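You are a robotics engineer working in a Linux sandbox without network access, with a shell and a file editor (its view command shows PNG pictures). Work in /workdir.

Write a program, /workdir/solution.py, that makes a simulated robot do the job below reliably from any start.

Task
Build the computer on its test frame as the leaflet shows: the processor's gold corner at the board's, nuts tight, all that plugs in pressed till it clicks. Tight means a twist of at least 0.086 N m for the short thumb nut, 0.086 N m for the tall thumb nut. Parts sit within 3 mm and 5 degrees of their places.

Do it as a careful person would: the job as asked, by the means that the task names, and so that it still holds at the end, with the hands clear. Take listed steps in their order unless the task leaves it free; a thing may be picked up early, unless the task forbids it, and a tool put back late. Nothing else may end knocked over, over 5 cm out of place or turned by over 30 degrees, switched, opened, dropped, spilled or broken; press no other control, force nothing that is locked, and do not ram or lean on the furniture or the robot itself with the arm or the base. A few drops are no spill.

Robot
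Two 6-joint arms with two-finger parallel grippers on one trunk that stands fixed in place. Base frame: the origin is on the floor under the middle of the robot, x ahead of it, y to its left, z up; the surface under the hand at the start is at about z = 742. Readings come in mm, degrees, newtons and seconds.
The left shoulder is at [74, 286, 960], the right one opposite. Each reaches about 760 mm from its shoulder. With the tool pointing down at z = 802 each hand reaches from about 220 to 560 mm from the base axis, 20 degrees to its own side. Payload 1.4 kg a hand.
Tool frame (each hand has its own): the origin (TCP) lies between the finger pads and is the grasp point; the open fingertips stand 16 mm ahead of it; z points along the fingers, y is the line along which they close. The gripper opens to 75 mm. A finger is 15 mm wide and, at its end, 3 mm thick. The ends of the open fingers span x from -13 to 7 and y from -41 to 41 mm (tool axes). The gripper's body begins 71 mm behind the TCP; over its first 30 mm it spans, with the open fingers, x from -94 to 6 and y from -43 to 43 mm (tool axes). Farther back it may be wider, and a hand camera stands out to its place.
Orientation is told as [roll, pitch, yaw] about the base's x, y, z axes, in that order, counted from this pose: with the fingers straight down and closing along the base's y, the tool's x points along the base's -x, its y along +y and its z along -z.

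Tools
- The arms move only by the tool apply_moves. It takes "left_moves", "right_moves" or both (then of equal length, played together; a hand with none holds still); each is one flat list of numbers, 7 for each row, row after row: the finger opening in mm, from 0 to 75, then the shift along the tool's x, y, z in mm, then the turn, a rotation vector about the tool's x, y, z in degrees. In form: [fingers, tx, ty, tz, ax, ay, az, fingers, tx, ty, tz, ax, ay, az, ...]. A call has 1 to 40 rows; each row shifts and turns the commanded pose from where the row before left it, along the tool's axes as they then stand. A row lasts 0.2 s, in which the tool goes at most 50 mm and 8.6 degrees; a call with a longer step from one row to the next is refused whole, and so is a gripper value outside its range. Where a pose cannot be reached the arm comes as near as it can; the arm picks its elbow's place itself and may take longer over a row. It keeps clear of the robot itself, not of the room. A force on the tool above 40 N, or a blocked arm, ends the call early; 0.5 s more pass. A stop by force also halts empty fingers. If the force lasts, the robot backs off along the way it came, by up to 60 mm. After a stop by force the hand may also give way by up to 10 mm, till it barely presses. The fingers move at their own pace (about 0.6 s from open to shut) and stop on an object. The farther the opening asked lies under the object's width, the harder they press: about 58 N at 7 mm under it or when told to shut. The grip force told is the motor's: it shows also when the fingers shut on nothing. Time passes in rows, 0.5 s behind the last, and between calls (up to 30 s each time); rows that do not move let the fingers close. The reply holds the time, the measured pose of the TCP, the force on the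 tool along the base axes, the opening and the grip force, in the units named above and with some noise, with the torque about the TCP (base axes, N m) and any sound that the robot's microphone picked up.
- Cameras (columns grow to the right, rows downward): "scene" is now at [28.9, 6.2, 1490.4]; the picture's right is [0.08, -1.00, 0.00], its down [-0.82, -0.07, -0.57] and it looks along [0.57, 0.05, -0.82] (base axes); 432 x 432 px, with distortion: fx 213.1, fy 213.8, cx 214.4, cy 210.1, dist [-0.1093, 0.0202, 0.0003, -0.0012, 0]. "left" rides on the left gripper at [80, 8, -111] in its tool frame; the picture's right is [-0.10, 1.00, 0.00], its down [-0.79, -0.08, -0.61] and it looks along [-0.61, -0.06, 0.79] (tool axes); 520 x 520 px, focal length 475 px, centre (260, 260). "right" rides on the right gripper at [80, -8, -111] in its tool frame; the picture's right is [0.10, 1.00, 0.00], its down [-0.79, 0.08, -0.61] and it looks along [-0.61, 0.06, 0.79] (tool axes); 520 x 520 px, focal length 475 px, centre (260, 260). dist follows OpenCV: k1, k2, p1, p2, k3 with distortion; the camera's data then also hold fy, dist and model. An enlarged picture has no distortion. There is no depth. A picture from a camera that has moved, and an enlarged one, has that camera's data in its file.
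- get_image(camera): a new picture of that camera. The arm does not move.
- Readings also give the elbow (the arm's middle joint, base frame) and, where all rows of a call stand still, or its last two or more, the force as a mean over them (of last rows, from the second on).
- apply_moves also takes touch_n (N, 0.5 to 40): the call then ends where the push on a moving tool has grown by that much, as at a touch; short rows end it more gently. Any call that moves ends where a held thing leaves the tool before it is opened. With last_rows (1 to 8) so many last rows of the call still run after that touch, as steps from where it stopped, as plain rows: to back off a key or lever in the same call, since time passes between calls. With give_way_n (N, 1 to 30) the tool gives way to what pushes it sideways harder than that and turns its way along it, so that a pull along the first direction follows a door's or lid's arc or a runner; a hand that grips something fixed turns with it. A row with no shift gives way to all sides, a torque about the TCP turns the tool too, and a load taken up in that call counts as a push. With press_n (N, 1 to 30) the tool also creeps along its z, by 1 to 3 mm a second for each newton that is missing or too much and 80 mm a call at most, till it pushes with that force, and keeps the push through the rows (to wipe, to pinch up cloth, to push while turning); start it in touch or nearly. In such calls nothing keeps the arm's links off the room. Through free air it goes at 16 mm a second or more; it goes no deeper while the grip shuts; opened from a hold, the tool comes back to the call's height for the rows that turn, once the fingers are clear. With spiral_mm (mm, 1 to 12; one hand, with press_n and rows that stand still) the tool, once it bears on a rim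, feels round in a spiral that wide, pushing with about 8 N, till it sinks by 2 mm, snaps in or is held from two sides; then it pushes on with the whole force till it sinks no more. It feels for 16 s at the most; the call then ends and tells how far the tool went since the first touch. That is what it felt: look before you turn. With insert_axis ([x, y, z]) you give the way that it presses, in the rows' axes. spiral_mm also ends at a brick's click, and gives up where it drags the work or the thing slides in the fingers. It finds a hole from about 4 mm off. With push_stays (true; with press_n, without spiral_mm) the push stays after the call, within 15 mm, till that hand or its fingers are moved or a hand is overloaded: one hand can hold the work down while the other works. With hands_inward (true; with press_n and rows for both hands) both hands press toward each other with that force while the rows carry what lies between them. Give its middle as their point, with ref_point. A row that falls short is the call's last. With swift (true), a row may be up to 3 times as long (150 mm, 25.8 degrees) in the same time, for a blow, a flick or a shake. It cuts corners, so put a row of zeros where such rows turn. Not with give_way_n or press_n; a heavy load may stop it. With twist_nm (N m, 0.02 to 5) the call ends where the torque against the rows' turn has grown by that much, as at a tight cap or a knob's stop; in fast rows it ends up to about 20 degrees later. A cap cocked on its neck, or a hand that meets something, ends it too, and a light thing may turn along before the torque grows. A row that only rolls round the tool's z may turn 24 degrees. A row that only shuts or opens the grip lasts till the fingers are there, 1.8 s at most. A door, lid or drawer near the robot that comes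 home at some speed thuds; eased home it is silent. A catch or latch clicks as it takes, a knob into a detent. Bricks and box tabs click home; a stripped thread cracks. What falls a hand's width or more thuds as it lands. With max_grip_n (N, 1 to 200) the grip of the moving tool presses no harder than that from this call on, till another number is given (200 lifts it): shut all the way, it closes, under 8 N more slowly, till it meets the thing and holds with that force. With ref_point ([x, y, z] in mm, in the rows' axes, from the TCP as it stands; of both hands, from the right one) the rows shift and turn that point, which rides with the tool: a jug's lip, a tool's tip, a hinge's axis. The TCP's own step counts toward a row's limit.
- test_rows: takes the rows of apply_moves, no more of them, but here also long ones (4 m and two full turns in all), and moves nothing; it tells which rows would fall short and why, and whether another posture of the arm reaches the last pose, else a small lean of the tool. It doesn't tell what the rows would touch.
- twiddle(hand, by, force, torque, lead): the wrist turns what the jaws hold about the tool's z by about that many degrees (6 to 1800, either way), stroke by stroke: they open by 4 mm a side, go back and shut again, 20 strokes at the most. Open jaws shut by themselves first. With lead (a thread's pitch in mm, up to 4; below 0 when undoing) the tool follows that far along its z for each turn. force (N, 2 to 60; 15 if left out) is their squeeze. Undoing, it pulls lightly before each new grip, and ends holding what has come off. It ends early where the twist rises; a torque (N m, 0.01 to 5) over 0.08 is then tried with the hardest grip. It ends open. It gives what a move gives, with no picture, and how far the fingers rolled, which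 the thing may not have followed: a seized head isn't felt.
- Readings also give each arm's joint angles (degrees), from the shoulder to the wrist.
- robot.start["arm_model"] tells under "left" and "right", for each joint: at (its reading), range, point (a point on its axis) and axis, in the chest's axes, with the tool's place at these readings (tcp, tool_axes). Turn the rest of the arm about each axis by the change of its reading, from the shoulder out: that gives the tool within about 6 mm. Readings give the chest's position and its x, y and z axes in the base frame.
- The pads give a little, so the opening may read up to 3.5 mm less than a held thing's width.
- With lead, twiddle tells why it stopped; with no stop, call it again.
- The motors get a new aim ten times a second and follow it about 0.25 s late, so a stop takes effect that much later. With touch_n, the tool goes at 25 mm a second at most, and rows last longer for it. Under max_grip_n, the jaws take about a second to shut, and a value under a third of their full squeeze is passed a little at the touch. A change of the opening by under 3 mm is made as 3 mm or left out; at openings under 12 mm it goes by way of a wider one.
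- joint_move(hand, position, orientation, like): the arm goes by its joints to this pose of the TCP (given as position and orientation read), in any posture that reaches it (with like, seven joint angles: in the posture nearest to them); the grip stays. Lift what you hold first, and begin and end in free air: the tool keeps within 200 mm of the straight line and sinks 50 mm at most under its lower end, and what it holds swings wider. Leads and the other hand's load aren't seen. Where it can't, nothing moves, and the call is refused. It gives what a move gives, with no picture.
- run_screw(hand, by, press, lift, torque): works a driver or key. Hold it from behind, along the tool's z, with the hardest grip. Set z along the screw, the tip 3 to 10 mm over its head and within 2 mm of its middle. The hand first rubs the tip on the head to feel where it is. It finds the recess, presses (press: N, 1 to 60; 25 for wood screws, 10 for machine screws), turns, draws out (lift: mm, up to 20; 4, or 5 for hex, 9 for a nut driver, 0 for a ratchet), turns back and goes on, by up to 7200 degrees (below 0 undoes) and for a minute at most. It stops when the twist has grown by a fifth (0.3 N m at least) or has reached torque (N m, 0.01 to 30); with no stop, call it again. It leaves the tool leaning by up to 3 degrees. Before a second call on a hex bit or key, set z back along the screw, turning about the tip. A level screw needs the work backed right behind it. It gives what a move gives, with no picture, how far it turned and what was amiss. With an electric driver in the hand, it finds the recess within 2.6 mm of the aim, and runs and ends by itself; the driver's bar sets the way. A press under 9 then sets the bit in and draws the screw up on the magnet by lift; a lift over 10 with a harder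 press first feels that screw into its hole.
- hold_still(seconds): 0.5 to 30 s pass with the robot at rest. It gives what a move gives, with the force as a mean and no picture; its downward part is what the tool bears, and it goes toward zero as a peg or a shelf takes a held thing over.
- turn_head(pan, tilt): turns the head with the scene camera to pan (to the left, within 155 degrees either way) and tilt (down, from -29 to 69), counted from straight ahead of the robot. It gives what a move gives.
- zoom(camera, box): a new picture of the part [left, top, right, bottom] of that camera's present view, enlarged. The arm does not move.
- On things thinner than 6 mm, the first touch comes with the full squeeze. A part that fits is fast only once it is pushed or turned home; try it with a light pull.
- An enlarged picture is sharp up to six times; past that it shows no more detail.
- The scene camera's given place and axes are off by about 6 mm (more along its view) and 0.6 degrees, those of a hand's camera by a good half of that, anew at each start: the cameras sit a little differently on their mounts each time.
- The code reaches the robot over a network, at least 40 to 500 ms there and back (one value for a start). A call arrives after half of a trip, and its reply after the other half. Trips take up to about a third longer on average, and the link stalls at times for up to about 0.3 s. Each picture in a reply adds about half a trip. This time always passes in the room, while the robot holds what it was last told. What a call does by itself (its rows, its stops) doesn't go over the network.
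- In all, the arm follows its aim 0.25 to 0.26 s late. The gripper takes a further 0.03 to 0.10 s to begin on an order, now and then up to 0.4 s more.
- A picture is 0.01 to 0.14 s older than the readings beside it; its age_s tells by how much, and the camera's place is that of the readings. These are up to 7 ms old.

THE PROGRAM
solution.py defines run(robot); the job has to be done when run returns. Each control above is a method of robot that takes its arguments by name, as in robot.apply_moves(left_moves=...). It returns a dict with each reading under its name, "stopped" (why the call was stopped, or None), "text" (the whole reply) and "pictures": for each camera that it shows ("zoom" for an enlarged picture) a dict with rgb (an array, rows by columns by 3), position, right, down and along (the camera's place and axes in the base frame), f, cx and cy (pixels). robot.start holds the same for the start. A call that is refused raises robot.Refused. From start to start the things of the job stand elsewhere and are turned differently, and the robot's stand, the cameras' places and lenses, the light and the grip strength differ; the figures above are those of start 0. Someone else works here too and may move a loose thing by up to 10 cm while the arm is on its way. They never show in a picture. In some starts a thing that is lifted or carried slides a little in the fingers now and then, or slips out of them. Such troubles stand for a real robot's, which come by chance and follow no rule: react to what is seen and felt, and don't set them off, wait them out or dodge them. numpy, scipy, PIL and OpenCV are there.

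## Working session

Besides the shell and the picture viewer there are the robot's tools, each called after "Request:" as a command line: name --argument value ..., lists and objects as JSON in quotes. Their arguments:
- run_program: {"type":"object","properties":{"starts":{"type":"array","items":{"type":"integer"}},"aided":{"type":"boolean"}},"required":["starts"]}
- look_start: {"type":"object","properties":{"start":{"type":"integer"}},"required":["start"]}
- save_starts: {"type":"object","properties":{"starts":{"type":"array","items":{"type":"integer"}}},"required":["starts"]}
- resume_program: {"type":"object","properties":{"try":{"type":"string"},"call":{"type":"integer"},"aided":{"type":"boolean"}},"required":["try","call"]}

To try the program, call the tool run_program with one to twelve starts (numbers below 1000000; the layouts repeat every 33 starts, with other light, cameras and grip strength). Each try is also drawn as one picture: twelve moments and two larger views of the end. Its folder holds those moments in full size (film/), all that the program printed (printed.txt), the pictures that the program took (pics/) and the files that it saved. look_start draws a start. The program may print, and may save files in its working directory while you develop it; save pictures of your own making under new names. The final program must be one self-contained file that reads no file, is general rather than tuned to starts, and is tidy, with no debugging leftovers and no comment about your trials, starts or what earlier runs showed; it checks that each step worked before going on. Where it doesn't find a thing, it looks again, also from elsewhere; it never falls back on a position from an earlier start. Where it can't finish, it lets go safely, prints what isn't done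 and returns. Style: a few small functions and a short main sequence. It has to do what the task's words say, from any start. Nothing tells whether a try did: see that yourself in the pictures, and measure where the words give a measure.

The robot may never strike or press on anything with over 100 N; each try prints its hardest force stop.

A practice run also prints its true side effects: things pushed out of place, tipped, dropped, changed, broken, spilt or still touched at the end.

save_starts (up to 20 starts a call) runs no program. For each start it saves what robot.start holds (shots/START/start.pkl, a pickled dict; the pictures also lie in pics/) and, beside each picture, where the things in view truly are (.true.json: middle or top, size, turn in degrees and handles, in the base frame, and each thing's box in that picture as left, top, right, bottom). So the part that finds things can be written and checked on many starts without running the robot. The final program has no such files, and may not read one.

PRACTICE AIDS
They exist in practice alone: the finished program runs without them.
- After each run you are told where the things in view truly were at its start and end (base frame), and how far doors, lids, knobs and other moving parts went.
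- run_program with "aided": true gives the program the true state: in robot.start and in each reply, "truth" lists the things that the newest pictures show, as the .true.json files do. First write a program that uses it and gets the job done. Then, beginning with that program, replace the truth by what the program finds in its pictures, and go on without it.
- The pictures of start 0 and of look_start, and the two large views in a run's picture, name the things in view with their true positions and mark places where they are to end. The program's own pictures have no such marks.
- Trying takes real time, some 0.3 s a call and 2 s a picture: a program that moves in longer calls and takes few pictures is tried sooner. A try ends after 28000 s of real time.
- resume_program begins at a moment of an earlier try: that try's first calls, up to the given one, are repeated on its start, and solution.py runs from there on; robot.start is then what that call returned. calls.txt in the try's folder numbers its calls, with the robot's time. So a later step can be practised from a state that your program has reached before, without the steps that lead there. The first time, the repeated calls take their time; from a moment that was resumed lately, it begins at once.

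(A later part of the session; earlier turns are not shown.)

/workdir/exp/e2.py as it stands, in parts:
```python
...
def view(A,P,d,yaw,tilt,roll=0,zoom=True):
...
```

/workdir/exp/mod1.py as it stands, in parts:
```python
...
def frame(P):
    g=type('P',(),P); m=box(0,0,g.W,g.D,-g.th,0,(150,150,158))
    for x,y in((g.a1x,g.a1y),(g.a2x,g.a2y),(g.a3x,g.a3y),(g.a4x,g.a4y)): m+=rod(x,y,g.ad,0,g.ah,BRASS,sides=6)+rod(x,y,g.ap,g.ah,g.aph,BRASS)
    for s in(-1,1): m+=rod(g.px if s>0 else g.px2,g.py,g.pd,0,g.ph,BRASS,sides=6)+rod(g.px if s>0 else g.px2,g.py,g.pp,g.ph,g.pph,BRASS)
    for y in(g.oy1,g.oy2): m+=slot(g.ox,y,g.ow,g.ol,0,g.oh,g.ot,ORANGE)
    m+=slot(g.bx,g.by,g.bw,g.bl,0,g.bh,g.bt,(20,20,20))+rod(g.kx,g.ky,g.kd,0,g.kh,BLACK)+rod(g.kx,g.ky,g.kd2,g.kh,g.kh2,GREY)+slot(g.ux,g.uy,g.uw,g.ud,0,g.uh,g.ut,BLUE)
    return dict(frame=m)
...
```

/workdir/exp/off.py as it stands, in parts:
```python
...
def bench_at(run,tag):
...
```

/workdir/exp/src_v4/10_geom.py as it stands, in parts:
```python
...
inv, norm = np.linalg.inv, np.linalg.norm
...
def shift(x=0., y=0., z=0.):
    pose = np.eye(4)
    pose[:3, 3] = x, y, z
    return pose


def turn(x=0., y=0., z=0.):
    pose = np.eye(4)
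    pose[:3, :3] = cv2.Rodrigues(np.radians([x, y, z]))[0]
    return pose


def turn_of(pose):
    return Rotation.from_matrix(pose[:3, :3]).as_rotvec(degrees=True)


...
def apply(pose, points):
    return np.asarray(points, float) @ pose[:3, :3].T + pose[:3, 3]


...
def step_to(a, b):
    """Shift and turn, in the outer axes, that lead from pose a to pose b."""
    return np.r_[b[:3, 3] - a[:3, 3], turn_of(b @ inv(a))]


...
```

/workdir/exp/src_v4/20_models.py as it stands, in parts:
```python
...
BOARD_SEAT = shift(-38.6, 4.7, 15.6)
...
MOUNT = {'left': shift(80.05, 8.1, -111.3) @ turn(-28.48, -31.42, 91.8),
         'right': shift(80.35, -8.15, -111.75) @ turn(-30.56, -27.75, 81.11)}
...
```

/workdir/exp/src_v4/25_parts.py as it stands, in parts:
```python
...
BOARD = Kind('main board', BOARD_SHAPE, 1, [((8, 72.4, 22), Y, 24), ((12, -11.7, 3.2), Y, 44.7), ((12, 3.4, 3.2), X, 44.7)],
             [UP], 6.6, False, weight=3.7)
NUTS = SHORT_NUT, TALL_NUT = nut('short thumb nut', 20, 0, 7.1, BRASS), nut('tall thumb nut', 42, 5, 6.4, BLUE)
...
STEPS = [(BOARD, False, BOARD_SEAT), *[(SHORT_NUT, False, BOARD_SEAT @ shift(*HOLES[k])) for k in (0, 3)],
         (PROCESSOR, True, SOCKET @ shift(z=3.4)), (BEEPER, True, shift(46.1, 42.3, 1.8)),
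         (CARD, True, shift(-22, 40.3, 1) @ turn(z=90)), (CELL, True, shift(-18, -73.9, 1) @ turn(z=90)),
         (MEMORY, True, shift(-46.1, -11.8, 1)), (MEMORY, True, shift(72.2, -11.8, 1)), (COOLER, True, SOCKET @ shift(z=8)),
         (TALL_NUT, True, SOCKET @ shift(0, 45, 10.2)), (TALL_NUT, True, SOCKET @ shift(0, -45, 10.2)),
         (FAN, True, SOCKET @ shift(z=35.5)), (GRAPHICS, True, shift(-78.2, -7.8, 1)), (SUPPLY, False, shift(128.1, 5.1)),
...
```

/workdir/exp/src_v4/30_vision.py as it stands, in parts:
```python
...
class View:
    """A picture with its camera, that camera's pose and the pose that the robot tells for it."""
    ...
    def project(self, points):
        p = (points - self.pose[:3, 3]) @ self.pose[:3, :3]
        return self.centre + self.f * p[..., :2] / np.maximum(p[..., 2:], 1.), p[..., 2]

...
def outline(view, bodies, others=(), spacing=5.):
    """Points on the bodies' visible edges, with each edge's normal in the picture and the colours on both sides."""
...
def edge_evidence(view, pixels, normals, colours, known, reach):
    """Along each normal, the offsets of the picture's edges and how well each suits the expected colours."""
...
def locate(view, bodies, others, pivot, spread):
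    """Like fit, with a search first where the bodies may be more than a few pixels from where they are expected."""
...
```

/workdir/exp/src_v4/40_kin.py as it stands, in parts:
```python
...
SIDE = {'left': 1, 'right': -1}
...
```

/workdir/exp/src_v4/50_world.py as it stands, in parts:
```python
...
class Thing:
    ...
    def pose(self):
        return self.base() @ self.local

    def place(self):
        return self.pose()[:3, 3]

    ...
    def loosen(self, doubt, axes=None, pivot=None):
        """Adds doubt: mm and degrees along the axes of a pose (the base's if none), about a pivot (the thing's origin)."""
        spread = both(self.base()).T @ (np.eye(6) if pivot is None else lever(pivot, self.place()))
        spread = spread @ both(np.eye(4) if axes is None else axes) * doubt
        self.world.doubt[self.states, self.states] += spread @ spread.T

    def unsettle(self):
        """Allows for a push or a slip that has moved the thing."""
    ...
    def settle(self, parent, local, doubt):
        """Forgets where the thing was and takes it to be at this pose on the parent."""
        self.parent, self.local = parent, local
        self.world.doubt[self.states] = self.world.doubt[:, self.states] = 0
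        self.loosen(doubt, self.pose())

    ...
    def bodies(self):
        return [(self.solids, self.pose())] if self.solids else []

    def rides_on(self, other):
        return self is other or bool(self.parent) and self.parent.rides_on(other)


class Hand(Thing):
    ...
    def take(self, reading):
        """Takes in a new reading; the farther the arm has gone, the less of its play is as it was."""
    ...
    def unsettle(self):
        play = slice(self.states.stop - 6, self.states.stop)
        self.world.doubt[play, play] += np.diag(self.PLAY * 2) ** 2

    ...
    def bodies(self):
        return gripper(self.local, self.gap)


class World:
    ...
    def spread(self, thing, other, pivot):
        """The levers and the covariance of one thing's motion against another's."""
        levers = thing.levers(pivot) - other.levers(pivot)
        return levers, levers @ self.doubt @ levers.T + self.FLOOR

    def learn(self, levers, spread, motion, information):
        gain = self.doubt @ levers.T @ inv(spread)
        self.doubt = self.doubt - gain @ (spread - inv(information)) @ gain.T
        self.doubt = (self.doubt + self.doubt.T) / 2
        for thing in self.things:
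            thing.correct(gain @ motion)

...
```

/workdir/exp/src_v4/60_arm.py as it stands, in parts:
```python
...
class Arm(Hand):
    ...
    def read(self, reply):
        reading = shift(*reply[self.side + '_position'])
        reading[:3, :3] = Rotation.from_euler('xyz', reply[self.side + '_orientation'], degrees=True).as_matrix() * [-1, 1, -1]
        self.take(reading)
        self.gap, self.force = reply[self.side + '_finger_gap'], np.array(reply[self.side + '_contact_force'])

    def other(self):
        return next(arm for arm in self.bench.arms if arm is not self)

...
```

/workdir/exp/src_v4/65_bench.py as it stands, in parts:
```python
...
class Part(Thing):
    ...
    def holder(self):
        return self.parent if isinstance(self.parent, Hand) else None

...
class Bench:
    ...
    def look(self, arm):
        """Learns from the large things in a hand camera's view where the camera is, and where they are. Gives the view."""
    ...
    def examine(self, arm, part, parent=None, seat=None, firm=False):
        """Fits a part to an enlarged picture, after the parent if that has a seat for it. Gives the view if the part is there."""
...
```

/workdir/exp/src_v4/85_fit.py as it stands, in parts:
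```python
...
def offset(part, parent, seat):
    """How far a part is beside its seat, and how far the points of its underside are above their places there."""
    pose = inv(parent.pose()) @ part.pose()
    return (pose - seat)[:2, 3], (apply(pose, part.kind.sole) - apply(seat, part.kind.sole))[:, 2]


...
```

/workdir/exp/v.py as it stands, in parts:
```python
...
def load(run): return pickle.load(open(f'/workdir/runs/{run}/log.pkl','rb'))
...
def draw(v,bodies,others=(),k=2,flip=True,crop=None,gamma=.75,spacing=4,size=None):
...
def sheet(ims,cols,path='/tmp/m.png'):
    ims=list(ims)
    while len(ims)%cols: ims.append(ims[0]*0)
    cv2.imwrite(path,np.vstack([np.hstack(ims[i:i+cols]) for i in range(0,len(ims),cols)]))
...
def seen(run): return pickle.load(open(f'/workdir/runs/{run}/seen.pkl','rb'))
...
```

View /tmp/m.png

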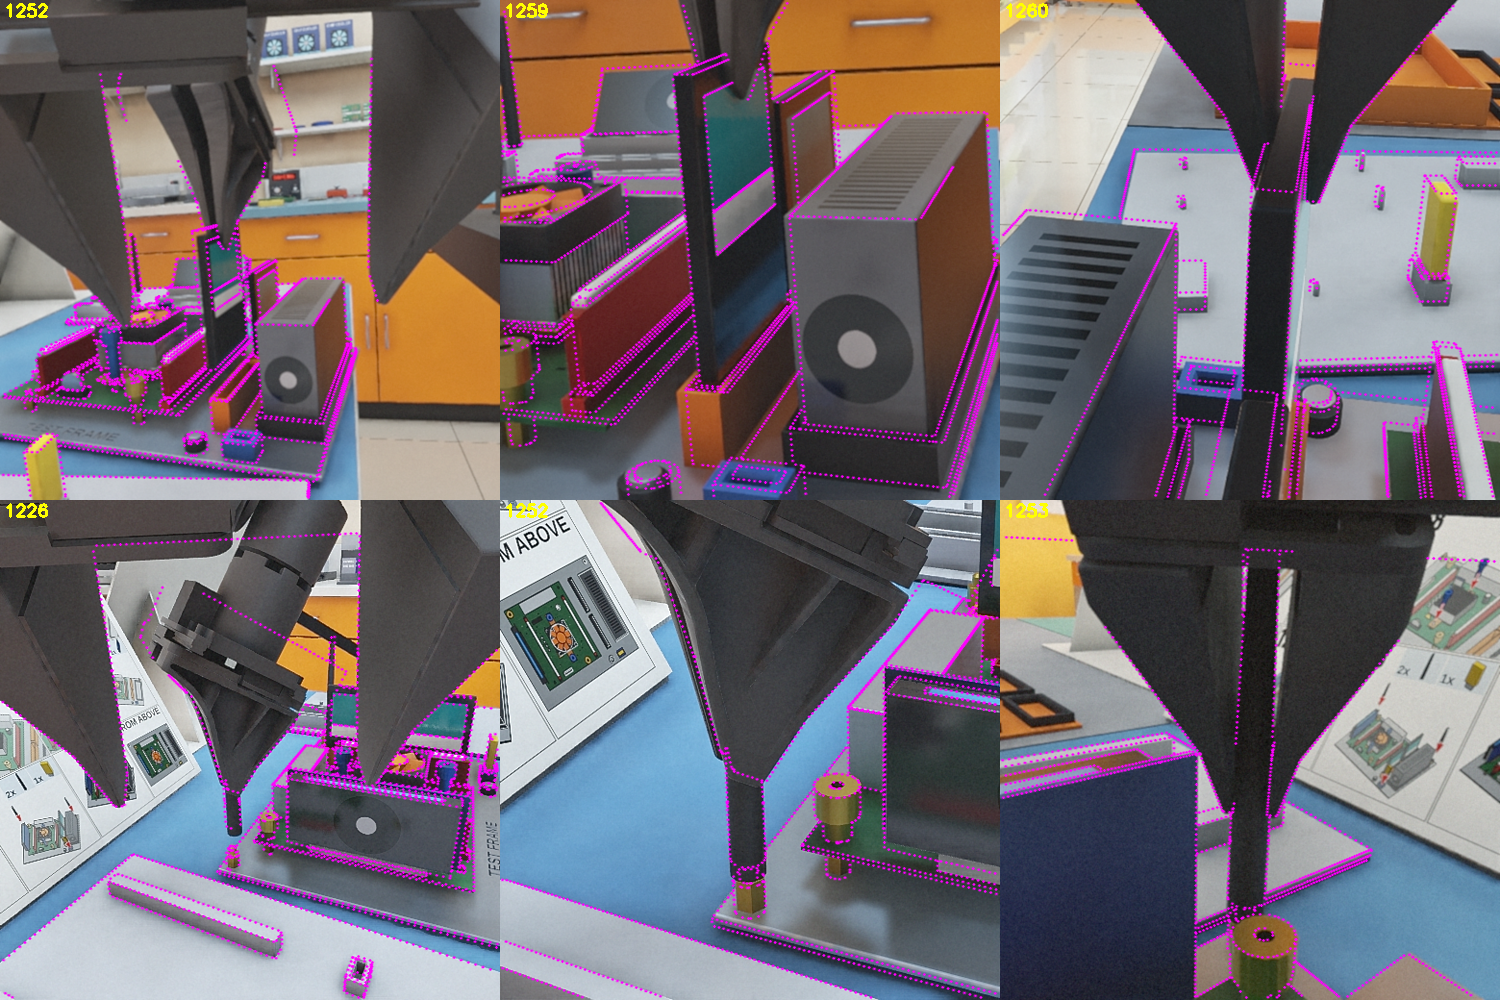

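```bash
cd /workdir; cat > exp/mkcases.py <<'E'
# mkcases.py run... : cuts the insertions of runs into replayable cases -> exp/ins/<run>.pkl
exec(open('/workdir/exp/off.py').read())
import re
os.makedirs('/workdir/exp/ins',exist_ok=True)
for run in sys.argv[1:]:
    S=seen(run); T=S['truth']; by={}
    for e in S['seen']: by.setdefault(e['call'],[]).append(e)
    calls={int(l.split()[0]):l.split()[-1] for l in open(f'/workdir/runs/{run}/calls.txt')}
    C=[c for c,n in calls.items() if n in('zoom','get_image')]
    F=sorted(glob.glob(f'/workdir/runs/{run}/pics/*.png'),key=lambda f:int(os.path.basename(f).split('_')[0])); file={c:F[i-len(C)] for i,c in enumerate(C)}
    L=[l.split() for l in open(f'/workdir/runs/{run}/trace.txt')]; cases=[]; step=None; cur=None
    def side(c):
        e=by[c][0]; return int(np.argmin([norm((P@MOUNT[s])[:3,3]-e['camera'][:3,3]) for (P,g),s in zip(e['hands'],SIDE)]))
    def tp(name,c): return min(T[name],key=lambda x:abs(x[0]-c))[1]
    for w in L:
        if len(w)<3 or not w[0].isdigit(): continue
        c=int(w[0])
        if w[2]=='STEP': step=int(w[3]); cur=None
        elif w[2]=='watcher':
            kind,onb,seat=STEPS[step]; e=by[c][-1]; h=side(c); names=[n for n,_ in e['poses']]
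            k=min((i for i,n in enumerate(names) if n==kind.name),key=lambda i:norm(apply(e['poses'][i][1],kind.middle)-e['hands'][h][0][:3,3]))
            cur=dict(run=run,step=step,holder=h,first=e,index=k,ops=[('look',h,c,file[c])],last=c); cases.append(cur)
        elif cur and w[2] in('TROUBLE','seated','tighten'): cur=None
        elif cur and w[2]=='~' and c>cur['last']:
            cur['last']=c
            if calls[c]=='get_image': cur['ops'].append(('look',side(c),c,file[c]))
            else: cur.setdefault('zooms',[]).append((side(c),c,file[c]))
        elif cur and w[2]=='off' and cur.get('zooms'):
            z=cur.pop('zooms'); nm={'coin cell':'clock cell'}.get(kind.name,kind.name); ts=[t for cc,t in T.get(nm,[]) if c-2<=cc<=c]
            b=tp('main board',c+400 if step==0 else c); P=shift(*b['centre'])@turn(z=b['yaw'])@shift(*-BOARD.middle)
            if not onb: P=P@inv(BOARD_SEAT)
            G=apply(P@seat,kind.middle); t=min(ts,key=lambda t:norm(np.array(t['centre'])-G),default=None)
            est=by[c][-1]; ep=dict(est['poses'][:]); par=ep['main board' if onb else 'frame']
            cur['ops'].append(('watch',z,None if t is None else (np.array(t['centre'])-G)@P[:3,:3],apply(inv(par)@est['poses'][cur['index']][1],kind.middle)-apply(seat,kind.middle),[g for _,g in est['hands']]))
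        elif cur and w[2]=='pecked': cur['ops'].append(('peck',))
        elif cur and w[2]=='pressed' and cur['ops'][-1][0]!='press': cur['ops'].append(('press',))
        elif cur and w[2]=='.' and 'snap' in w: cur['ops'].append(('snap',)); cur=None
    pickle.dump(cases,open(f'/workdir/exp/ins/{run}.pkl','wb')); print(run,len(cases),sum(o[0]=='watch' for c in cases for o in c['ops']))
E
python exp/mkcases.py 025_start14 025_start18 025_start2 025_start19 023_start10 023_start11 023_start2 023_start3 022_start1 022_start11 022_start3 022_start5 2>&1 | tail -20; ls runs; ls runs/024_start12 | head -30
```

```text
025_start14 20 112
025_start18 22 132
025_start2 22 150
025_start19 20 77
023_start10 22 102
023_start11 23 94
023_start2 20 92
023_start3 22 97
Traceback (most recent call last):
  File "/workdir/exp/mkcases.py", line 20, in <module>
    kind,onb,seat=STEPS[step]; e=by[c][-1]; h=side(c); names=[n for n,_ in e['poses']]
                                 ~~^^^
KeyError: 1464
002_start1
003_start0
004_start0
005_start0
006_start0
006_start1
006_start10
006_start11
006_start2
006_start3
006_start4
006_start5
006_start6
006_start7
006_start8
006_start9
007_start0
008_start0
009_start2
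010_start4
011_start4
012_start0
012_start4
013_start0
014_start0
014_start2
015_start0
015_start7
015_start9
016_start0
016_start4
016_start7
017_start0
018_start0
019_start0
020_start0
021_start0
021_start4
021_start7
021_start9
022_start1
022_start11
022_start3
022_start5
023_start10
023_start11
023_start2
023_start3
024_start12
024_start13
024_start14
024_start15
024_start16
024_start17
024_start18
024_start19
025_start14
025_start18
025_start19
025_start2
calls.txt
film
film.png
pics
printed.txt
probe.pkl
seen.pkl
solution.py
state_0.pkl
state_c.pkl
state_s.pkl
trace.txt
```

```bash
cd /workdir; sed -i "s/elif w\[2\]=='watcher':/elif w[2]=='watcher' and c in by:/" exp/mkcases.py; python exp/mkcases.py 022_start1 022_start11 022_start3 022_start5 021_start0 021_start4 021_start7 021_start9 2>&1 | tail; cat > exp/rp.py <<'E'
# rp.py tag run[:step[:k]]... : replays recorded insertions through the present estimator
exec(open('/workdir/exp/off.py').read())
V=int(os.environ.get('V',0))
def load_pic(f):
    j=json.load(open(f[:-4]+'.json')); j=j.get('camera',j) if isinstance(j.get('camera'),dict) else j
    return {**j,'rgb':cv2.imread(f)[...,::-1]}
LOG=[]
_observe=World.observe
def _obs(self,view,thing,*a,**k):
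    c=view.camera; before=inv(c.pose())@thing.pose(); t=time.time(); s=_observe(self,view,thing,*a,**k)
    if V>1: print('      ~',view.call,thing.name,s and round(float(s),2),step_to(c.pose()@before,thing.pose()).round(1),'%.1fs'%(time.time()-t))
    LOG.append((thing.name,s)); return s
World.observe=_obs
def setup(case):
    b=bench_at(case['run'],str(case['step'])); kind,onb,seat=STEPS[case['step']]; e=case['first']; arm=b.arms[case['holder']]
    part=next(p for p in b.parts if p.kind is kind and not p.fitted); ep=dict(e['poses'])
    for t in (b.frame,*b.trays): t.local=ep[t.name]
    b.frame.loosen((1,1,.1,.02,.02,.3))
    part.solids=kind.solids; part.settle(arm,inv(e['hands'][case['holder']][0])@e['poses'][case['index']][1],(0,)*6)
    part.loosen((.9,.2,.9,.5,1.5,.5),arm.pose(),arm.place()); arm.load=part; part.stray=False
    for a,(P,g) in zip(b.arms,e['hands']): a.gap=g
    b.queue=[]; b.views={}
    def picture(arm=None,points=None):
        s,c,f=next(q for q in b.queue if q[0]==b.arms.index(arm)); pic=load_pic(f); v=View(pic,arm.camera); v.raw=pic['rgb']; v.call=c; arm.take(v.told@inv(MOUNT[arm.side])); v.pose=arm.camera.pose(); b.views[c]=v; return v
    b.picture=picture
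    return b,part,(b.board if onb else b.frame),seat,arm
def overlay(b,v,size=500):
    v.pose=v.camera.pose(); im=draw(v,[x for t in b.world.things if t.name not in('table','chest') for x in t.bodies()],size=size,spacing=6); cv2.putText(im,str(v.call),(4,16),0,.55,(0,255,255),2); return im
SHOW=[int(a) for a in os.environ.get('SHOW','').split()]; IMS=[]
def replay(case,most=int(os.environ.get('MOST',4))):
    b,part,parent,seat,arm=setup(case); out=[]; kind=part.kind; watchers=[arm.other(),arm]; prev=None
    for op in case['ops']:
        if op[0]=='look':
            b.queue=[op[1:]]; b.arms[op[1]].misses=0
            if op[1]!=case['holder']: b.arms[op[1]].gap=75
            b.look(b.arms[op[1]])
            if op[2] in SHOW: IMS.append(overlay(b,b.views[op[2]]))
        elif op[0]=='watch':
            b.queue=op[1]
            for s,c,f in op[1]: b.arms[s].take(View(load_pic(f)).told@inv(MOUNT[b.arms[s].side])); b.arms[s].gap=op[4][s]
            if not out:
                P=parent.pose()@seat; seat=seat@min(kind.turns,key=lambda t:norm(turn_of(inv(P@t)@part.pose())))
            seen=do_watch(b,[b.arms[s] for s,_,_ in op[1]],part,parent,seat,prev if out else 'first')
            est=apply(inv(parent.pose())@part.pose(),kind.middle)-apply(seat,kind.middle); out.append((op[1][-1][1],est,op[2],op[3],prev,seen,np.mean(offset(part,parent,seat)[1])))
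            if V: print('  ',op[1][-1][1],prev,'est',est.round(1),'true',None if op[2] is None else op[2].round(1),'old',op[3].round(1),seen)
            IMS.extend(overlay(b,b.views[c]) for _,c,_ in op[1] if c in SHOW)
            if len(out)>=most: break
        prev=op[0]
    return out
exec(open('/workdir/exp/rp_watch.py').read())
if __name__=='__main__':
    res=[]
    for a in sys.argv[2:]:
        run,*sel=a.split(':'); cases=pickle.load(open(f'/workdir/exp/ins/{run}.pkl','rb'))
        if sel: cases=[c for c in cases if c['step']==int(sel[0])]; cases=cases[int(sel[1]):][:1] if sel[1:] else cases[:1]
        for case in cases:
            if V: print(run,case['step'],STEPS[case['step']][0].name)
            LOG.clear(); t=time.time(); res.append((run,case['step'],replay(case),list(LOG),time.time()-t))
    pickle.dump(res,open(f'/tmp/rp_{sys.argv[1]}.pkl','wb'))
    if IMS: sheet(IMS,min(3,len(IMS)))
E
cat > exp/rp_watch.py <<'E'
def do_watch(b,watchers,part,parent,seat,prev):
    arm=part.holder()
    if prev=='peck':
        part.loosen((.2, .1, .3, .2, .7, .2), arm.pose(), arm.place()); parent.loosen((.2, .2, 0, 0, 0, .05))
    if prev=='press': part.unsettle()
    seen=False
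    for w in watchers: seen|=bool(b.examine(w,part,parent,seat,seen))
    return seen
E
V=2 python exp/rp.py t 025_start18:7 025_start18:18 025_start14:16 2>&1 | cut -c1-130
```

```text
022_start1 22 131
022_start11 0 0
022_start3 0 0
022_start5 28 157
021_start0 15 79
021_start4 17 69
021_start7 4 17
021_start9 14 52
025_start18 7 memory module
      ~ 601 frame 0.49 [ 1.3 -0.5  0.2 -0.2 -0.1 -0.2] 0.2s
      ~ 601 main board 0.52 [-0.  0.  0.  0. -0.  0.] 0.1s
      ~ 601 left tray 0.46 [ 1.1 -0.1  0.9  0.2 -0.2 -0. ] 0.0s
      ~ 603 frame 0.46 [ 0.9 -0.5 -0.  -0.1 -0.1 -0. ] 0.1s
      ~ 603 main board 0.5 [ 0.  -0.2 -0.1 -0.  -0.  -0. ] 0.1s
      ~ 603 left tray 0.63 [ 0.3  0.1 -0.1 -0.  -0.  -0.1] 0.0s
      ~ 603 right tray 0.41 [ 3.5 -0.   0.6 -0.1 -0.1  0.4] 0.2s
      ~ 604 main board 0.48 [ 0.  -0.1 -0.  -0.   0.  -0. ] 0.2s
      ~ 604 memory module 0.51 [ 7.3 -1.  -4.9 -3.2 -3.2 -0.2] 0.3s
      ~ 605 main board 0.39 [-0.4  0.2 -0.3  0.  -0.  -0. ] 0.1s
      ~ 605 memory module 0.63 [-0.4 -0.   2.1 -0.1  0.1 -0.1] 0.1s
   605 look est [ 1.8  0.6 27.8] true [ 0.9  2.6 24. ] old [ 1.8  0.8 27.8] True
      ~ 607 main board 0.25 [-2.3 -1.   2.6 -0.5  0.5 -0.5] 0.9s
      ~ 607 memory module 0.5 [-0.3  0.5 -0.4 -0.  -0.   0. ] 0.0s
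      ~ 608 main board 0.43 [-0.1  0.1 -0.2  0.   0.   0. ] 0.1s
      ~ 608 memory module 0.48 [-0.1  0.   0.1  0.   0.   0. ] 0.0s
   608 watch est [-0.8  3.5  7.8] true [-1.   3.6  7. ] old [-0.4  2.3 10.6] True
      ~ 612 main board 0.28 [-0.2 -0.2 -0.  -0.  -0.   0. ] 0.6s
      ~ 612 memory module 0.47 [ 0.3  0.2  0.7  0.2 -0.5 -0. ] 0.0s
      ~ 613 main board 0.4 [-0.1 -0.  -0.3  0.   0.  -0. ] 0.1s
      ~ 613 memory module 0.54 [-0.   0.1  0.1  0.2 -0.1  0.2] 0.0s
   613 peck est [-0.   2.4  5.6] true [-1.1  2.6  5. ] old [0.3 1.1 8.1] True
      ~ 615 main board 0.29 [-0.  -0.1  0.  -0.  -0.   0. ] 0.6s
      ~ 615 memory module 0.47 [ 0.5  0.2  0.   0.1 -0.7 -0. ] 0.0s
      ~ 616 main board 0.42 [-0.   0.  -0.1  0.   0.  -0. ] 0.1s
      ~ 616 memory module 0.49 [-0.1  0.1  0.   0.1 -0.1  0.1] 0.0s
   616 peck est [0.5 1.8 5.3] true [-0.1  1.6  4. ] old [0.8 0.5 8.2] True
025_start18 18 aerial
      ~ 1224 frame 0.42 [ 0.5  0.6 -1.6  0.1 -0.4 -0.3] 0.2s
      ~ 1224 left tray 0.59 [ 0.5 -0.5  0.4  0.1  0.  -0.1] 0.1s
      ~ 1226 frame 0.46 [ 0.5 -0.1 -1.5 -0.  -0.1 -0. ] 0.2s
      ~ 1226 main board 0.48 [ 0.1 -0.2 -0.1 -0.  -0.  -0. ] 0.1s
      ~ 1226 left tray 0.66 [ 0.6 -0.   0.7  0.1 -0.1 -0.1] 0.0s
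      ~ 1226 right tray 0.46 [-1.1  0.1  0.1 -0.   0.1 -0.1] 0.1s
      ~ 1227 frame 0.36 [ 0.  -0.1 -0.  -0.  -0.  -0. ] 0.4s
      ~ 1227 aerial 0.64 [-1.4 -1.4 -0.4 -0.2  0.2  0. ] 0.1s
      ~ 1228 frame 0.0 [ 0. -0. -0.  0. -0.  0.] 0.1s
      ~ 1228 aerial 0.44 [ 0.1 -0.  -0.1 -0.2 -0.1  0. ] 0.0s
   1228 look est [ 0.4 -2.6 28.7] true [ 1.  -3.6 20.7] old [-0.3 -2.  28.7] True
      ~ 1230 frame 0.33 [ 0.1 -0.  -0.  -0.  -0.   0. ] 0.4s
      ~ 1230 aerial 0.68 [-0.2 -0.1 -0.2  0.1 -0.   0.1] 0.0s
      ~ 1231 frame 0.32 [-0.   0.4  0.6 -0.   0.  -0. ] 0.1s
      ~ 1231 aerial 0.43 [ 0.   0.  -0.1 -0.1  0.   0. ] 0.0s
   1231 watch est [-0.1 -0.5 14.5] true [-1.  -1.5  7.7] old [-0.9  0.2 14.4] True
      ~ 1236 frame 0.32 [ 0.1  0.  -0.  -0.   0.   0. ] 0.4s
      ~ 1236 aerial 0.67 [ 0.3  0.3 -0.1  0.1 -0.1 -0. ] 0.0s
      ~ 1237 frame 0.24 [-0.3 -0.2 -0.3 -0.   0.  -0.1] 0.1s
      ~ 1237 aerial 0.46 [ 0.   0.  -0.1 -0.1  0.   0. ] 0.0s
   1237 peck est [ 0.3 -0.6 12.8] true [ 0.  -1.5  7.7] old [-0.5  0.  13.2] True
      ~ 1239 frame 0.33 [ 0.1  0.  -0.  -0.   0.   0. ] 0.4s
      ~ 1239 aerial 0.69 [-0.1 -0.1 -0.1 -0.1  0.2  0. ] 0.0s
      ~ 1240 frame 0.33 [-0.  -0.3 -0.4 -0.  -0.1 -0. ] 0.1s
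      ~ 1240 aerial 0.48 [ 0.   0.  -0.1 -0.   0.  -0. ] 0.0s
   1240 peck est [ 0.2 -0.5 12.9] true [ 0.  -1.5  7.7] old [-0.4  0.2 13.2] True
025_start14 16 solid state drive
      ~ 1250 frame 0.47 [-0.4 -0.   0.9  0.2 -0.2  0. ] 0.2s
      ~ 1250 left tray 0.61 [-0.3 -0.2 -0.6 -0.1  0.1 -0. ] 0.0s
      ~ 1252 frame 0.31 [-0.4  0.4 -0.9  0.1  0.1 -0. ] 0.6s
      ~ 1252 main board 0.31 [ 0.   0.  -0.1  0.   0.  -0. ] 0.4s
      ~ 1252 right tray 0.42 [-0.2 -0.4  0.7 -0.2  0.  -0. ] 0.1s
      ~ 1253 frame 0.0 [-0.  0.  0. -0.  0. -0.] 0.8s
      ~ 1253 solid state drive 0.44 [-1.9  0.4 -4.4  1.   0.4  0.7] 0.1s
      ~ 1254 frame 0.39 [-0.1 -0.1  0.   0.  -0.  -0. ] 0.1s
      ~ 1254 solid state drive 0.33 [ 0.   0.9  0.2 -0.1 -0.1  0.1] 0.0s
   1254 look est [-4.1 -3.7 44.3] true [-4.9  1.  45.1] old [-4.1 -6.9 43.7] True
      ~ 1256 frame 0.0 [ 0.  0.  0. -0.  0.  0.] 0.8s
      ~ 1256 solid state drive 0.44 [-0.4  0.4 -0.3  0.1  0.  -0.1] 0.0s
      ~ 1257 frame 0.26 [ 0.1  0.3 -0.1  0.1  0.   0.1] 0.1s
      ~ 1257 solid state drive 0.38 [-0.   0.3 -0.   0.  -0.   0. ] 0.0s
   1257 watch est [ 1.   3.2 28.8] true [-0.8  7.6 29.1] old [ 0.1  0.1 28.1] True
      ~ 1259 frame 0.0 [ 0. -0. -0.  0. -0.  0.] 0.8s
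      ~ 1259 solid state drive 0.52 [-0.4  0.4  0.7  0.3  0.1 -0. ] 0.0s
      ~ 1260 frame 0.0 [ 0. -0. -0.  0. -0. -0.] 0.1s
      ~ 1260 solid state drive 0.37 [ 0.1  0.3 -0.   0.  -0.1  0. ] 0.0s
   1260 peck est [ 0.9  1.8 26.1] true [ 0.5  5.8 27.1] old [-0.  -1.3 25.3] True
      ~ 1262 frame 0.0 [ 0.  0.  0. -0. -0.  0.] 0.8s
      ~ 1262 solid state drive 0.46 [ 0.3  0.3  0.4  0.1 -0.  -0.1] 0.0s
      ~ 1263 frame 0.0 [-0. -0.  0.  0. -0. -0.] 0.1s
      ~ 1263 solid state drive 0.39 [ 0.1  0.3 -0.1  0.  -0.1  0. ] 0.0s
   1263 peck est [-0.9  2.1 26.6] true [-1.7  6.5 27.1] old [-1.6 -1.6 26.4] True
```

```bash
cd /workdir; cat > /tmp/a.py <<'E'
__name__='x'; exec(open('/workdir/exp/rp.py').read())
T=seen('025_start19')['truth']
for n,ts in T.items(): print(n,ts[-1][1].get('size'),end='; ')
def supp(b,v,bodies,others,size=750):
    v.pose=v.camera.pose(); p,nr,col,kn=outline(v,bodies,others,4); px=v.project(p)[0]; off,q=edge_evidence(v,px,nr,col,kn,3); s=(q/(1+off**2)**2).max(1)
    im=draw(v,[],size=size,flip=False); k=size/v.size[0]
    for a,w in zip((px+.5)*k-.5,s): cv2.circle(im,tuple(int(x*16) for x in a),20,(0,int(255*min(1,w*2)),int(255*max(0,1-w*2))),-1,cv2.LINE_AA,4)
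    print(v.call,len(s),s.mean())
    return np.ascontiguousarray(im[::-1,::-1])
ims=[]
for run,step,k in (('025_start14',16,0),('025_start18',18,0)):
    case=[c for c in pickle.load(open(f'/workdir/exp/ins/{run}.pkl','rb')) if c['step']==step][k]
    b,part,parent,seat,arm=setup(case)
    for op in case['ops'][:2]: b.queue=[op[1:]]; b.look(b.arms[op[1]])
    b.queue=case['ops'][2][1]; v=b.picture(arm.other()); group=[t for t in b.world.things if t.rides_on(b.frame)]; bodies=[x for t in group for x in t.bodies()]
    for _ in range(2):
        b.frame.unsettle(); lev,sp=b.world.spread(b.frame,v.camera,b.frame.place()); m,inf,s=locate(v,bodies,b.world.bodies(group),b.frame.place(),sp); print(m,s.mean()); b.world.learn(lev,sp,m,inf); bodies=[x for t in group for x in t.bodies()]; v.pose=v.camera.pose()
    ims.append(supp(b,v,bodies,b.world.bodies(group)))
sheet(ims,2)
E
python /tmp/a.py
```

```text
test frame [310.0, 220.0, 33.0]; main board [170.0, 170.0, 35.0]; processor [38.0, 38.0, 4.0]; finned cooler [58.0, 106.0, 35.0]; power supply [40.0, 150.0, 81.0]; short thumb nut [16.0, 16.0, 20.0]; tall thumb nut [16.0, 16.0, 42.0]; memory module [6.0, 133.0, 37.0]; solid state drive [7.0, 70.0, 100.0]; aerial [12.0, 12.0, 108.0]; graphics card [15.0, 130.0, 69.0]; cooler fan [60.0, 60.0, 15.0]; [ 0.08 -1.43  0.09  0.02  0.06 -0.26] 0.1962541377982149
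[-0.06  0.15  0.03  0.03  0.05  0.  ] 0.2016819034181152
1253 2994 0.19991681110482262
[-0.05  0.24 -0.02 -0.06  0.   -0.01] 0.34929149277225735
[ 0.01 -0.23 -0.05 -0.05  0.01 -0.03] 0.35514391460937356
1227 1226 0.3576309223768366
```

View /tmp/m.png

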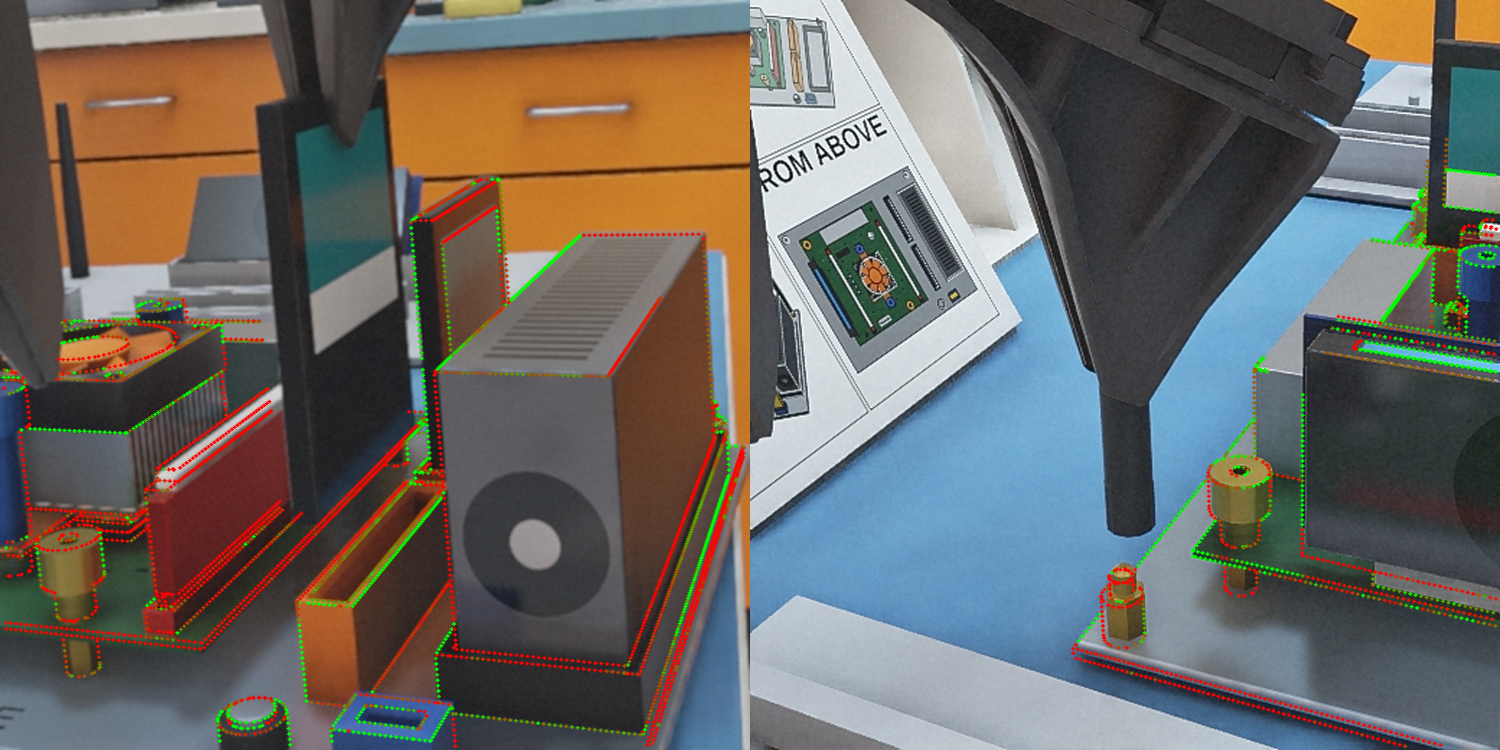

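```bash
cd /workdir; cat > exp/rpall.sh <<'E'
# rpall.sh tag : replays all recorded insertions on two cores and sums up
export OMP_NUM_THREADS=1 OPENBLAS_NUM_THREADS=1
python exp/rp.py $1_a 025_start14 025_start18 023_start10 023_start11 ${MORE_A} > /tmp/rp_a.log 2>&1 &
python exp/rp.py $1_b 025_start2 025_start19 023_start2 023_start3 ${MORE_B} > /tmp/rp_b.log 2>&1; wait; tail -n 3 /tmp/rp_a.log /tmp/rp_b.log | grep -v '^==>\|^$'
python exp/rs.py $1
E
cat > exp/rs.py <<'E'
import pickle,sys,numpy as np
np.set_printoptions(precision=1,suppress=True,linewidth=200)
R=[r for s in 'ab' for r in pickle.load(open(f'/tmp/rp_{sys.argv[1]}_{s}.pkl','rb'))]
E={}; 
for run,step,out,log,t in R:
    for o in out[1:]:
        if o[2] is not None: E.setdefault(step,[]).append((o[1]-o[2],run,o[0]))
med={s:np.median([e[0] for e in E[s]],0) for s in E}; A=np.array([e[0]-med[s] for s in E for e in E[s]])
print('n',len(A),'time %.0f'%sum(r[4] for r in R),'xy50/90/99',np.percentile(np.linalg.norm(A[:,:2],axis=1),[50,90,99]).round(2).tolist(),'z',np.percentile(abs(A[:,2]),[50,90,99]).round(2).tolist())
print('medians',{s:med[s].round(1).tolist() for s in sorted(med)} if len(sys.argv)>2 else '')
bad={}
for s in E:
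    for e,run,c in E[s]:
        d=e-med[s]
        if np.linalg.norm(d[:2])>2.2 or abs(d[2])>2: bad.setdefault((run[2:].replace('_start','/'),s),[]).append((c,d))
print(len(bad),'bad:',*['%s:%d@%d%s'%(*k,v[-1][0],v[-1][1]) for k,v in bad.items()])
L=[l for r in R for l in r[3]]
for name,f in (('big',lambda n:n in('frame','main board')),('parts',lambda n:n not in('frame','main board','left tray','right tray','left','right'))):
    s=[x for n,x in L if f(n)]; print(name,len(s),'none',sum(x is None for x in s),'zero',sum(x==0 for x in s),np.percentile([x for x in s if x],[2,10,50,90]).round(2).tolist())
E
time bash exp/rpall.sh base; python exp/rs.py base m | sed -n 2p
```

```text
n 334 time 715 xy50/90/99 [1.02, 2.99, 7.3] z [0.45, 1.98, 3.39]
medians 
26 bad: 5/19:0@135[0.9 3.  1.1] 3/11:1@214[3.2 0.4 1.4] 5/14:7@698[-1.2  2.2  0.3] 5/18:7@616[0.7 0.2 2.6] 5/14:9@772[-1.8  1.8 -0.7] 5/14:14@1199[ 0.8 -2.4  0.3] 3/10:14@1007[ 1.1 -1.9  0.1] 3/2:14@1021[-2.3 -0.3 -0.3] 5/14:15@1228[ 1.3 -6.6  2.2] 5/18:15@1082[-1.8  2.7 -0.5] 5/2:15@1330[2.2 1.1 2.3] 5/14:16@1435[-1.3 -4.  -2.1] 5/18:16@1168[-0.9  2.1 -1.6] 3/11:16@1110[-0.5  5.4  0.3] 3/2:16@1117[ 0.4 -2.2  0.1] 3/3:16@1250[ 0.1  2.4 -2.2] 5/14:18@1539[ 1.9 -0.2 -3.4] 5/18:18@1240[0.4 0.9 2.1] 3/10:18@1199[ 0.6 -0.1 -2.4] 3/11:18@1312[-2.6  6.9 -0. ] 5/2:18@1540[-3.  -0.   2.5] 3/2:18@1228[-3.3 -0.7  1.1] 3/3:18@1323[-2.9 -2.2 -3.4] 5/18:19@1331[ 3.5 -0.6  5. ] 3/11:19@1346[-4.3  1.3 -1.6] 5/19:19@1108[-2.4  1.1  1.1]
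big 1855 none 3 zero 204 [0.25, 0.29, 0.41, 0.53]
parts 1112 none 0 zero 55 [0.27, 0.33, 0.47, 0.63]
medians {0: [0.1, -0.5, -1.4], 1: [-0.3, 0.9, -0.7], 2: [0.5, 0.3, -0.8], 3: [-0.2, 0.2, -0.5], 4: [-0.6, 0.0, -0.6], 5: [-0.1, -0.3, -1.1], 7: [-0.1, -0.1, -1.3], 8: [0.2, 0.1, -1.3], 9: [0.2, 0.2, -0.2], 10: [0.1, 0.1, -1.0], 11: [0.1, 0.1, -1.0], 12: [0.3, 0.8, -1.3], 13: [-0.2, 0.4, 0.1], 14: [0.2, 0.7, -1.5], 15: [0.4, 1.4, -1.8], 16: [-0.2, 0.6, -2.3], 17: [-1.1, -0.7, -1.2], 18: [-0.2, 0.2, 3.0], 19: [0.2, 0.4, 0.4]}
real	6m11.773s
user	11m46.111s
sys	0m2.836s
```

```bash
cd /workdir; cat > exp/mkcal.py <<'E'
# truth of each part once seated, against its nominal seat -> exp/ins/cal.pkl
exec(open('/workdir/exp/off.py').read())
cal={}
for f in glob.glob('/workdir/exp/ins/0*.pkl'):
    run=os.path.basename(f)[:-4]; T=seen(run)['truth']; ends={int(l.split()[3])-1:int(l.split()[0]) for l in open(f'/workdir/runs/{run}/trace.txt') if l.split()[2:3]==['STEP']}
    for step,(kind,onb,seat) in enumerate(STEPS):
        if step not in ends or kind in NUTS or step==0: continue
        nm={'coin cell':'clock cell'}.get(kind.name,kind.name); es=[]
        for c,t in T.get(nm,[]):
            if ends[step]-3<=c<=ends[step]+60:
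                b=min(T['main board'],key=lambda x:abs(x[0]-c))[1]; P=shift(*b['centre'])@turn(z=b['yaw'])@shift(*-BOARD.middle)
                if not onb: P=P@inv(BOARD_SEAT)
                e=(np.array(t['centre'])-apply(P@seat,kind.middle))@P[:3,:3]
                if norm(e)<4.5: es.append(e)
        if es: cal[run,step]=es[0]
pickle.dump(cal,open('/workdir/exp/ins/cal.pkl','wb'))
for s in range(20):
    v=[e for (r,k),e in cal.items() if k==s]
    if v: print(s,STEPS[s][0].name,len(v),np.mean(v,0).round(1),np.std(v,0).round(1))
E
python exp/mkcal.py; python - <<'E'
s=open('/workdir/exp/rs.py').read()
s=s.replace("E={}; ","E={}; cal=pickle.load(open('/workdir/exp/ins/cal.pkl','rb'))").replace("(o[1]-o[2],run,o[0])","(o[1]-o[2]+cal.get((run,step),np.array([0,0,1.])),run,o[0])").replace("med={s:np.median([e[0] for e in E[s]],0) for s in E}","med0={s:np.median([e[0] for e in E[s]],0) for s in E}; med={s:np.zeros(3) for s in E}").replace("{s:med[s].round","{s:med0[s].round")
open('/workdir/exp/rs.py','w').write(s)
E
python exp/rs.py base m
```

```text
3 processor 12 [-0.1 -0.4  0.1] [0.4 0.7 0. ]
4 beeper 2 [ 0.  -0.3  0.7] [0.1 0.  0. ]
5 wireless card 3 [-0.  -0.1  0.5] [0.1 0.3 0. ]
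6 coin cell 5 [ 0.6  0.2 -0.5] [0.9 0.3 0. ]
7 memory module 13 [ 0.1 -0.1  0. ] [0.3 0.4 0. ]
8 memory module 13 [-0.2 -0.   0. ] [0.3 0.4 0. ]
9 finned cooler 12 [ 0.1 -0.5  0.3] [0.7 0.7 0. ]
12 cooler fan 10 [ 0.1 -0.7  0.5] [0.5 0.6 0. ]
13 graphics card 8 [ 0.5 -0.  -0.2] [0.8 0.7 0.7]
14 power supply 8 [-0.2 -0.4  1.6] [0.6 1.6 0. ]
15 solid state drive 10 [-0.3 -0.2  2.1] [0.7 0.8 0. ]
16 solid state drive 13 [-0.4  0.1  2.1] [0.6 0.8 0. ]
17 boot stick 4 [-0.3 -0.   0.4] [0.9 0.8 0.4]
18 aerial 11 [ 1.  -0.4  1.8] [0.9 0.7 0. ]
19 aerial 10 [-0.1  0.1  1.8] [0.7 1.3 0. ]
n 334 time 715 xy50/90/99 [0.99, 3.11, 5.74] z [0.56, 2.55, 7.3]
medians {0: [0.1, -0.5, -0.4], 1: [-0.3, 0.9, 0.3], 2: [0.5, 0.3, 0.2], 3: [-0.4, 0.0, -0.4], 4: [-0.4, -0.3, 0.1], 5: [-0.2, 0.0, -0.6], 7: [0.1, -0.3, -1.3], 8: [0.1, 0.2, -1.2], 9: [0.2, -0.3, 0.1], 10: [0.1, 0.1, -0.0], 11: [0.1, 0.1, 0.0], 12: [-0.1, -0.6, -0.7], 13: [-0.0, 0.2, 0.2], 14: [0.5, -0.3, 0.1], 15: [0.2, 0.8, 0.1], 16: [-0.6, 0.1, -0.1], 17: [-0.2, 0.3, -1.0], 18: [0.3, -0.3, 4.8], 19: [0.2, -0.1, 2.1]}
26 bad: 5/19:0@135[1.  2.4 0.7] 3/11:1@214[3.  1.4 1.7] 5/14:9@772[-1.   2.3 -0.6] 5/14:14@1192[ 0.9 -0.5  2.9] 3/10:14@1007[ 1.7 -1.5  0.3] 3/2:14@1021[-2.4  0.9 -0.1] 5/14:15@1228[ 0.  -4.2  2.5] 5/18:15@1082[-1.3  4.6 -0.2] 5/2:15@1330[2.5 2.5 1.4] 5/14:16@1435[-2.5 -1.9 -2.2] 5/18:16@1168[-0.5  3.4 -1.7] 3/11:16@1110[-0.8  4.8  0.1] 3/3:16@1253[-0.3  2.2 -1.4] 5/14:18@1535[0.6 0.9 2.4] 5/18:18@1286[ 0.1 -0.2  5.5] 3/10:18@1199[ 1.  -0.6  2.4] 3/11:18@1312[-0.9  7.2  4.8] 5/2:18@1586[ 0.2 -0.2  5.9] 5/19:18@1078[0.8 0.2 4.6] 3/2:18@1228[-2.2 -0.5  5.8] 3/3:18@1323[-1.3 -2.1  1.4] 5/18:19@1331[2.9 1.2 7.2] 3/10:19@1243[1.7 0.6 2.1] 3/11:19@1346[-2.8 -0.3  0.5] 5/19:19@1115[-2.  -0.8  2.7] 3/2:19@1267[ 0.2 -0.3  2.6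]
big 1855 none 3 zero 204 [0.25, 0.29, 0.41, 0.53]
parts 1112 none 0 zero 55 [0.27, 0.33, 0.47, 0.63]
```

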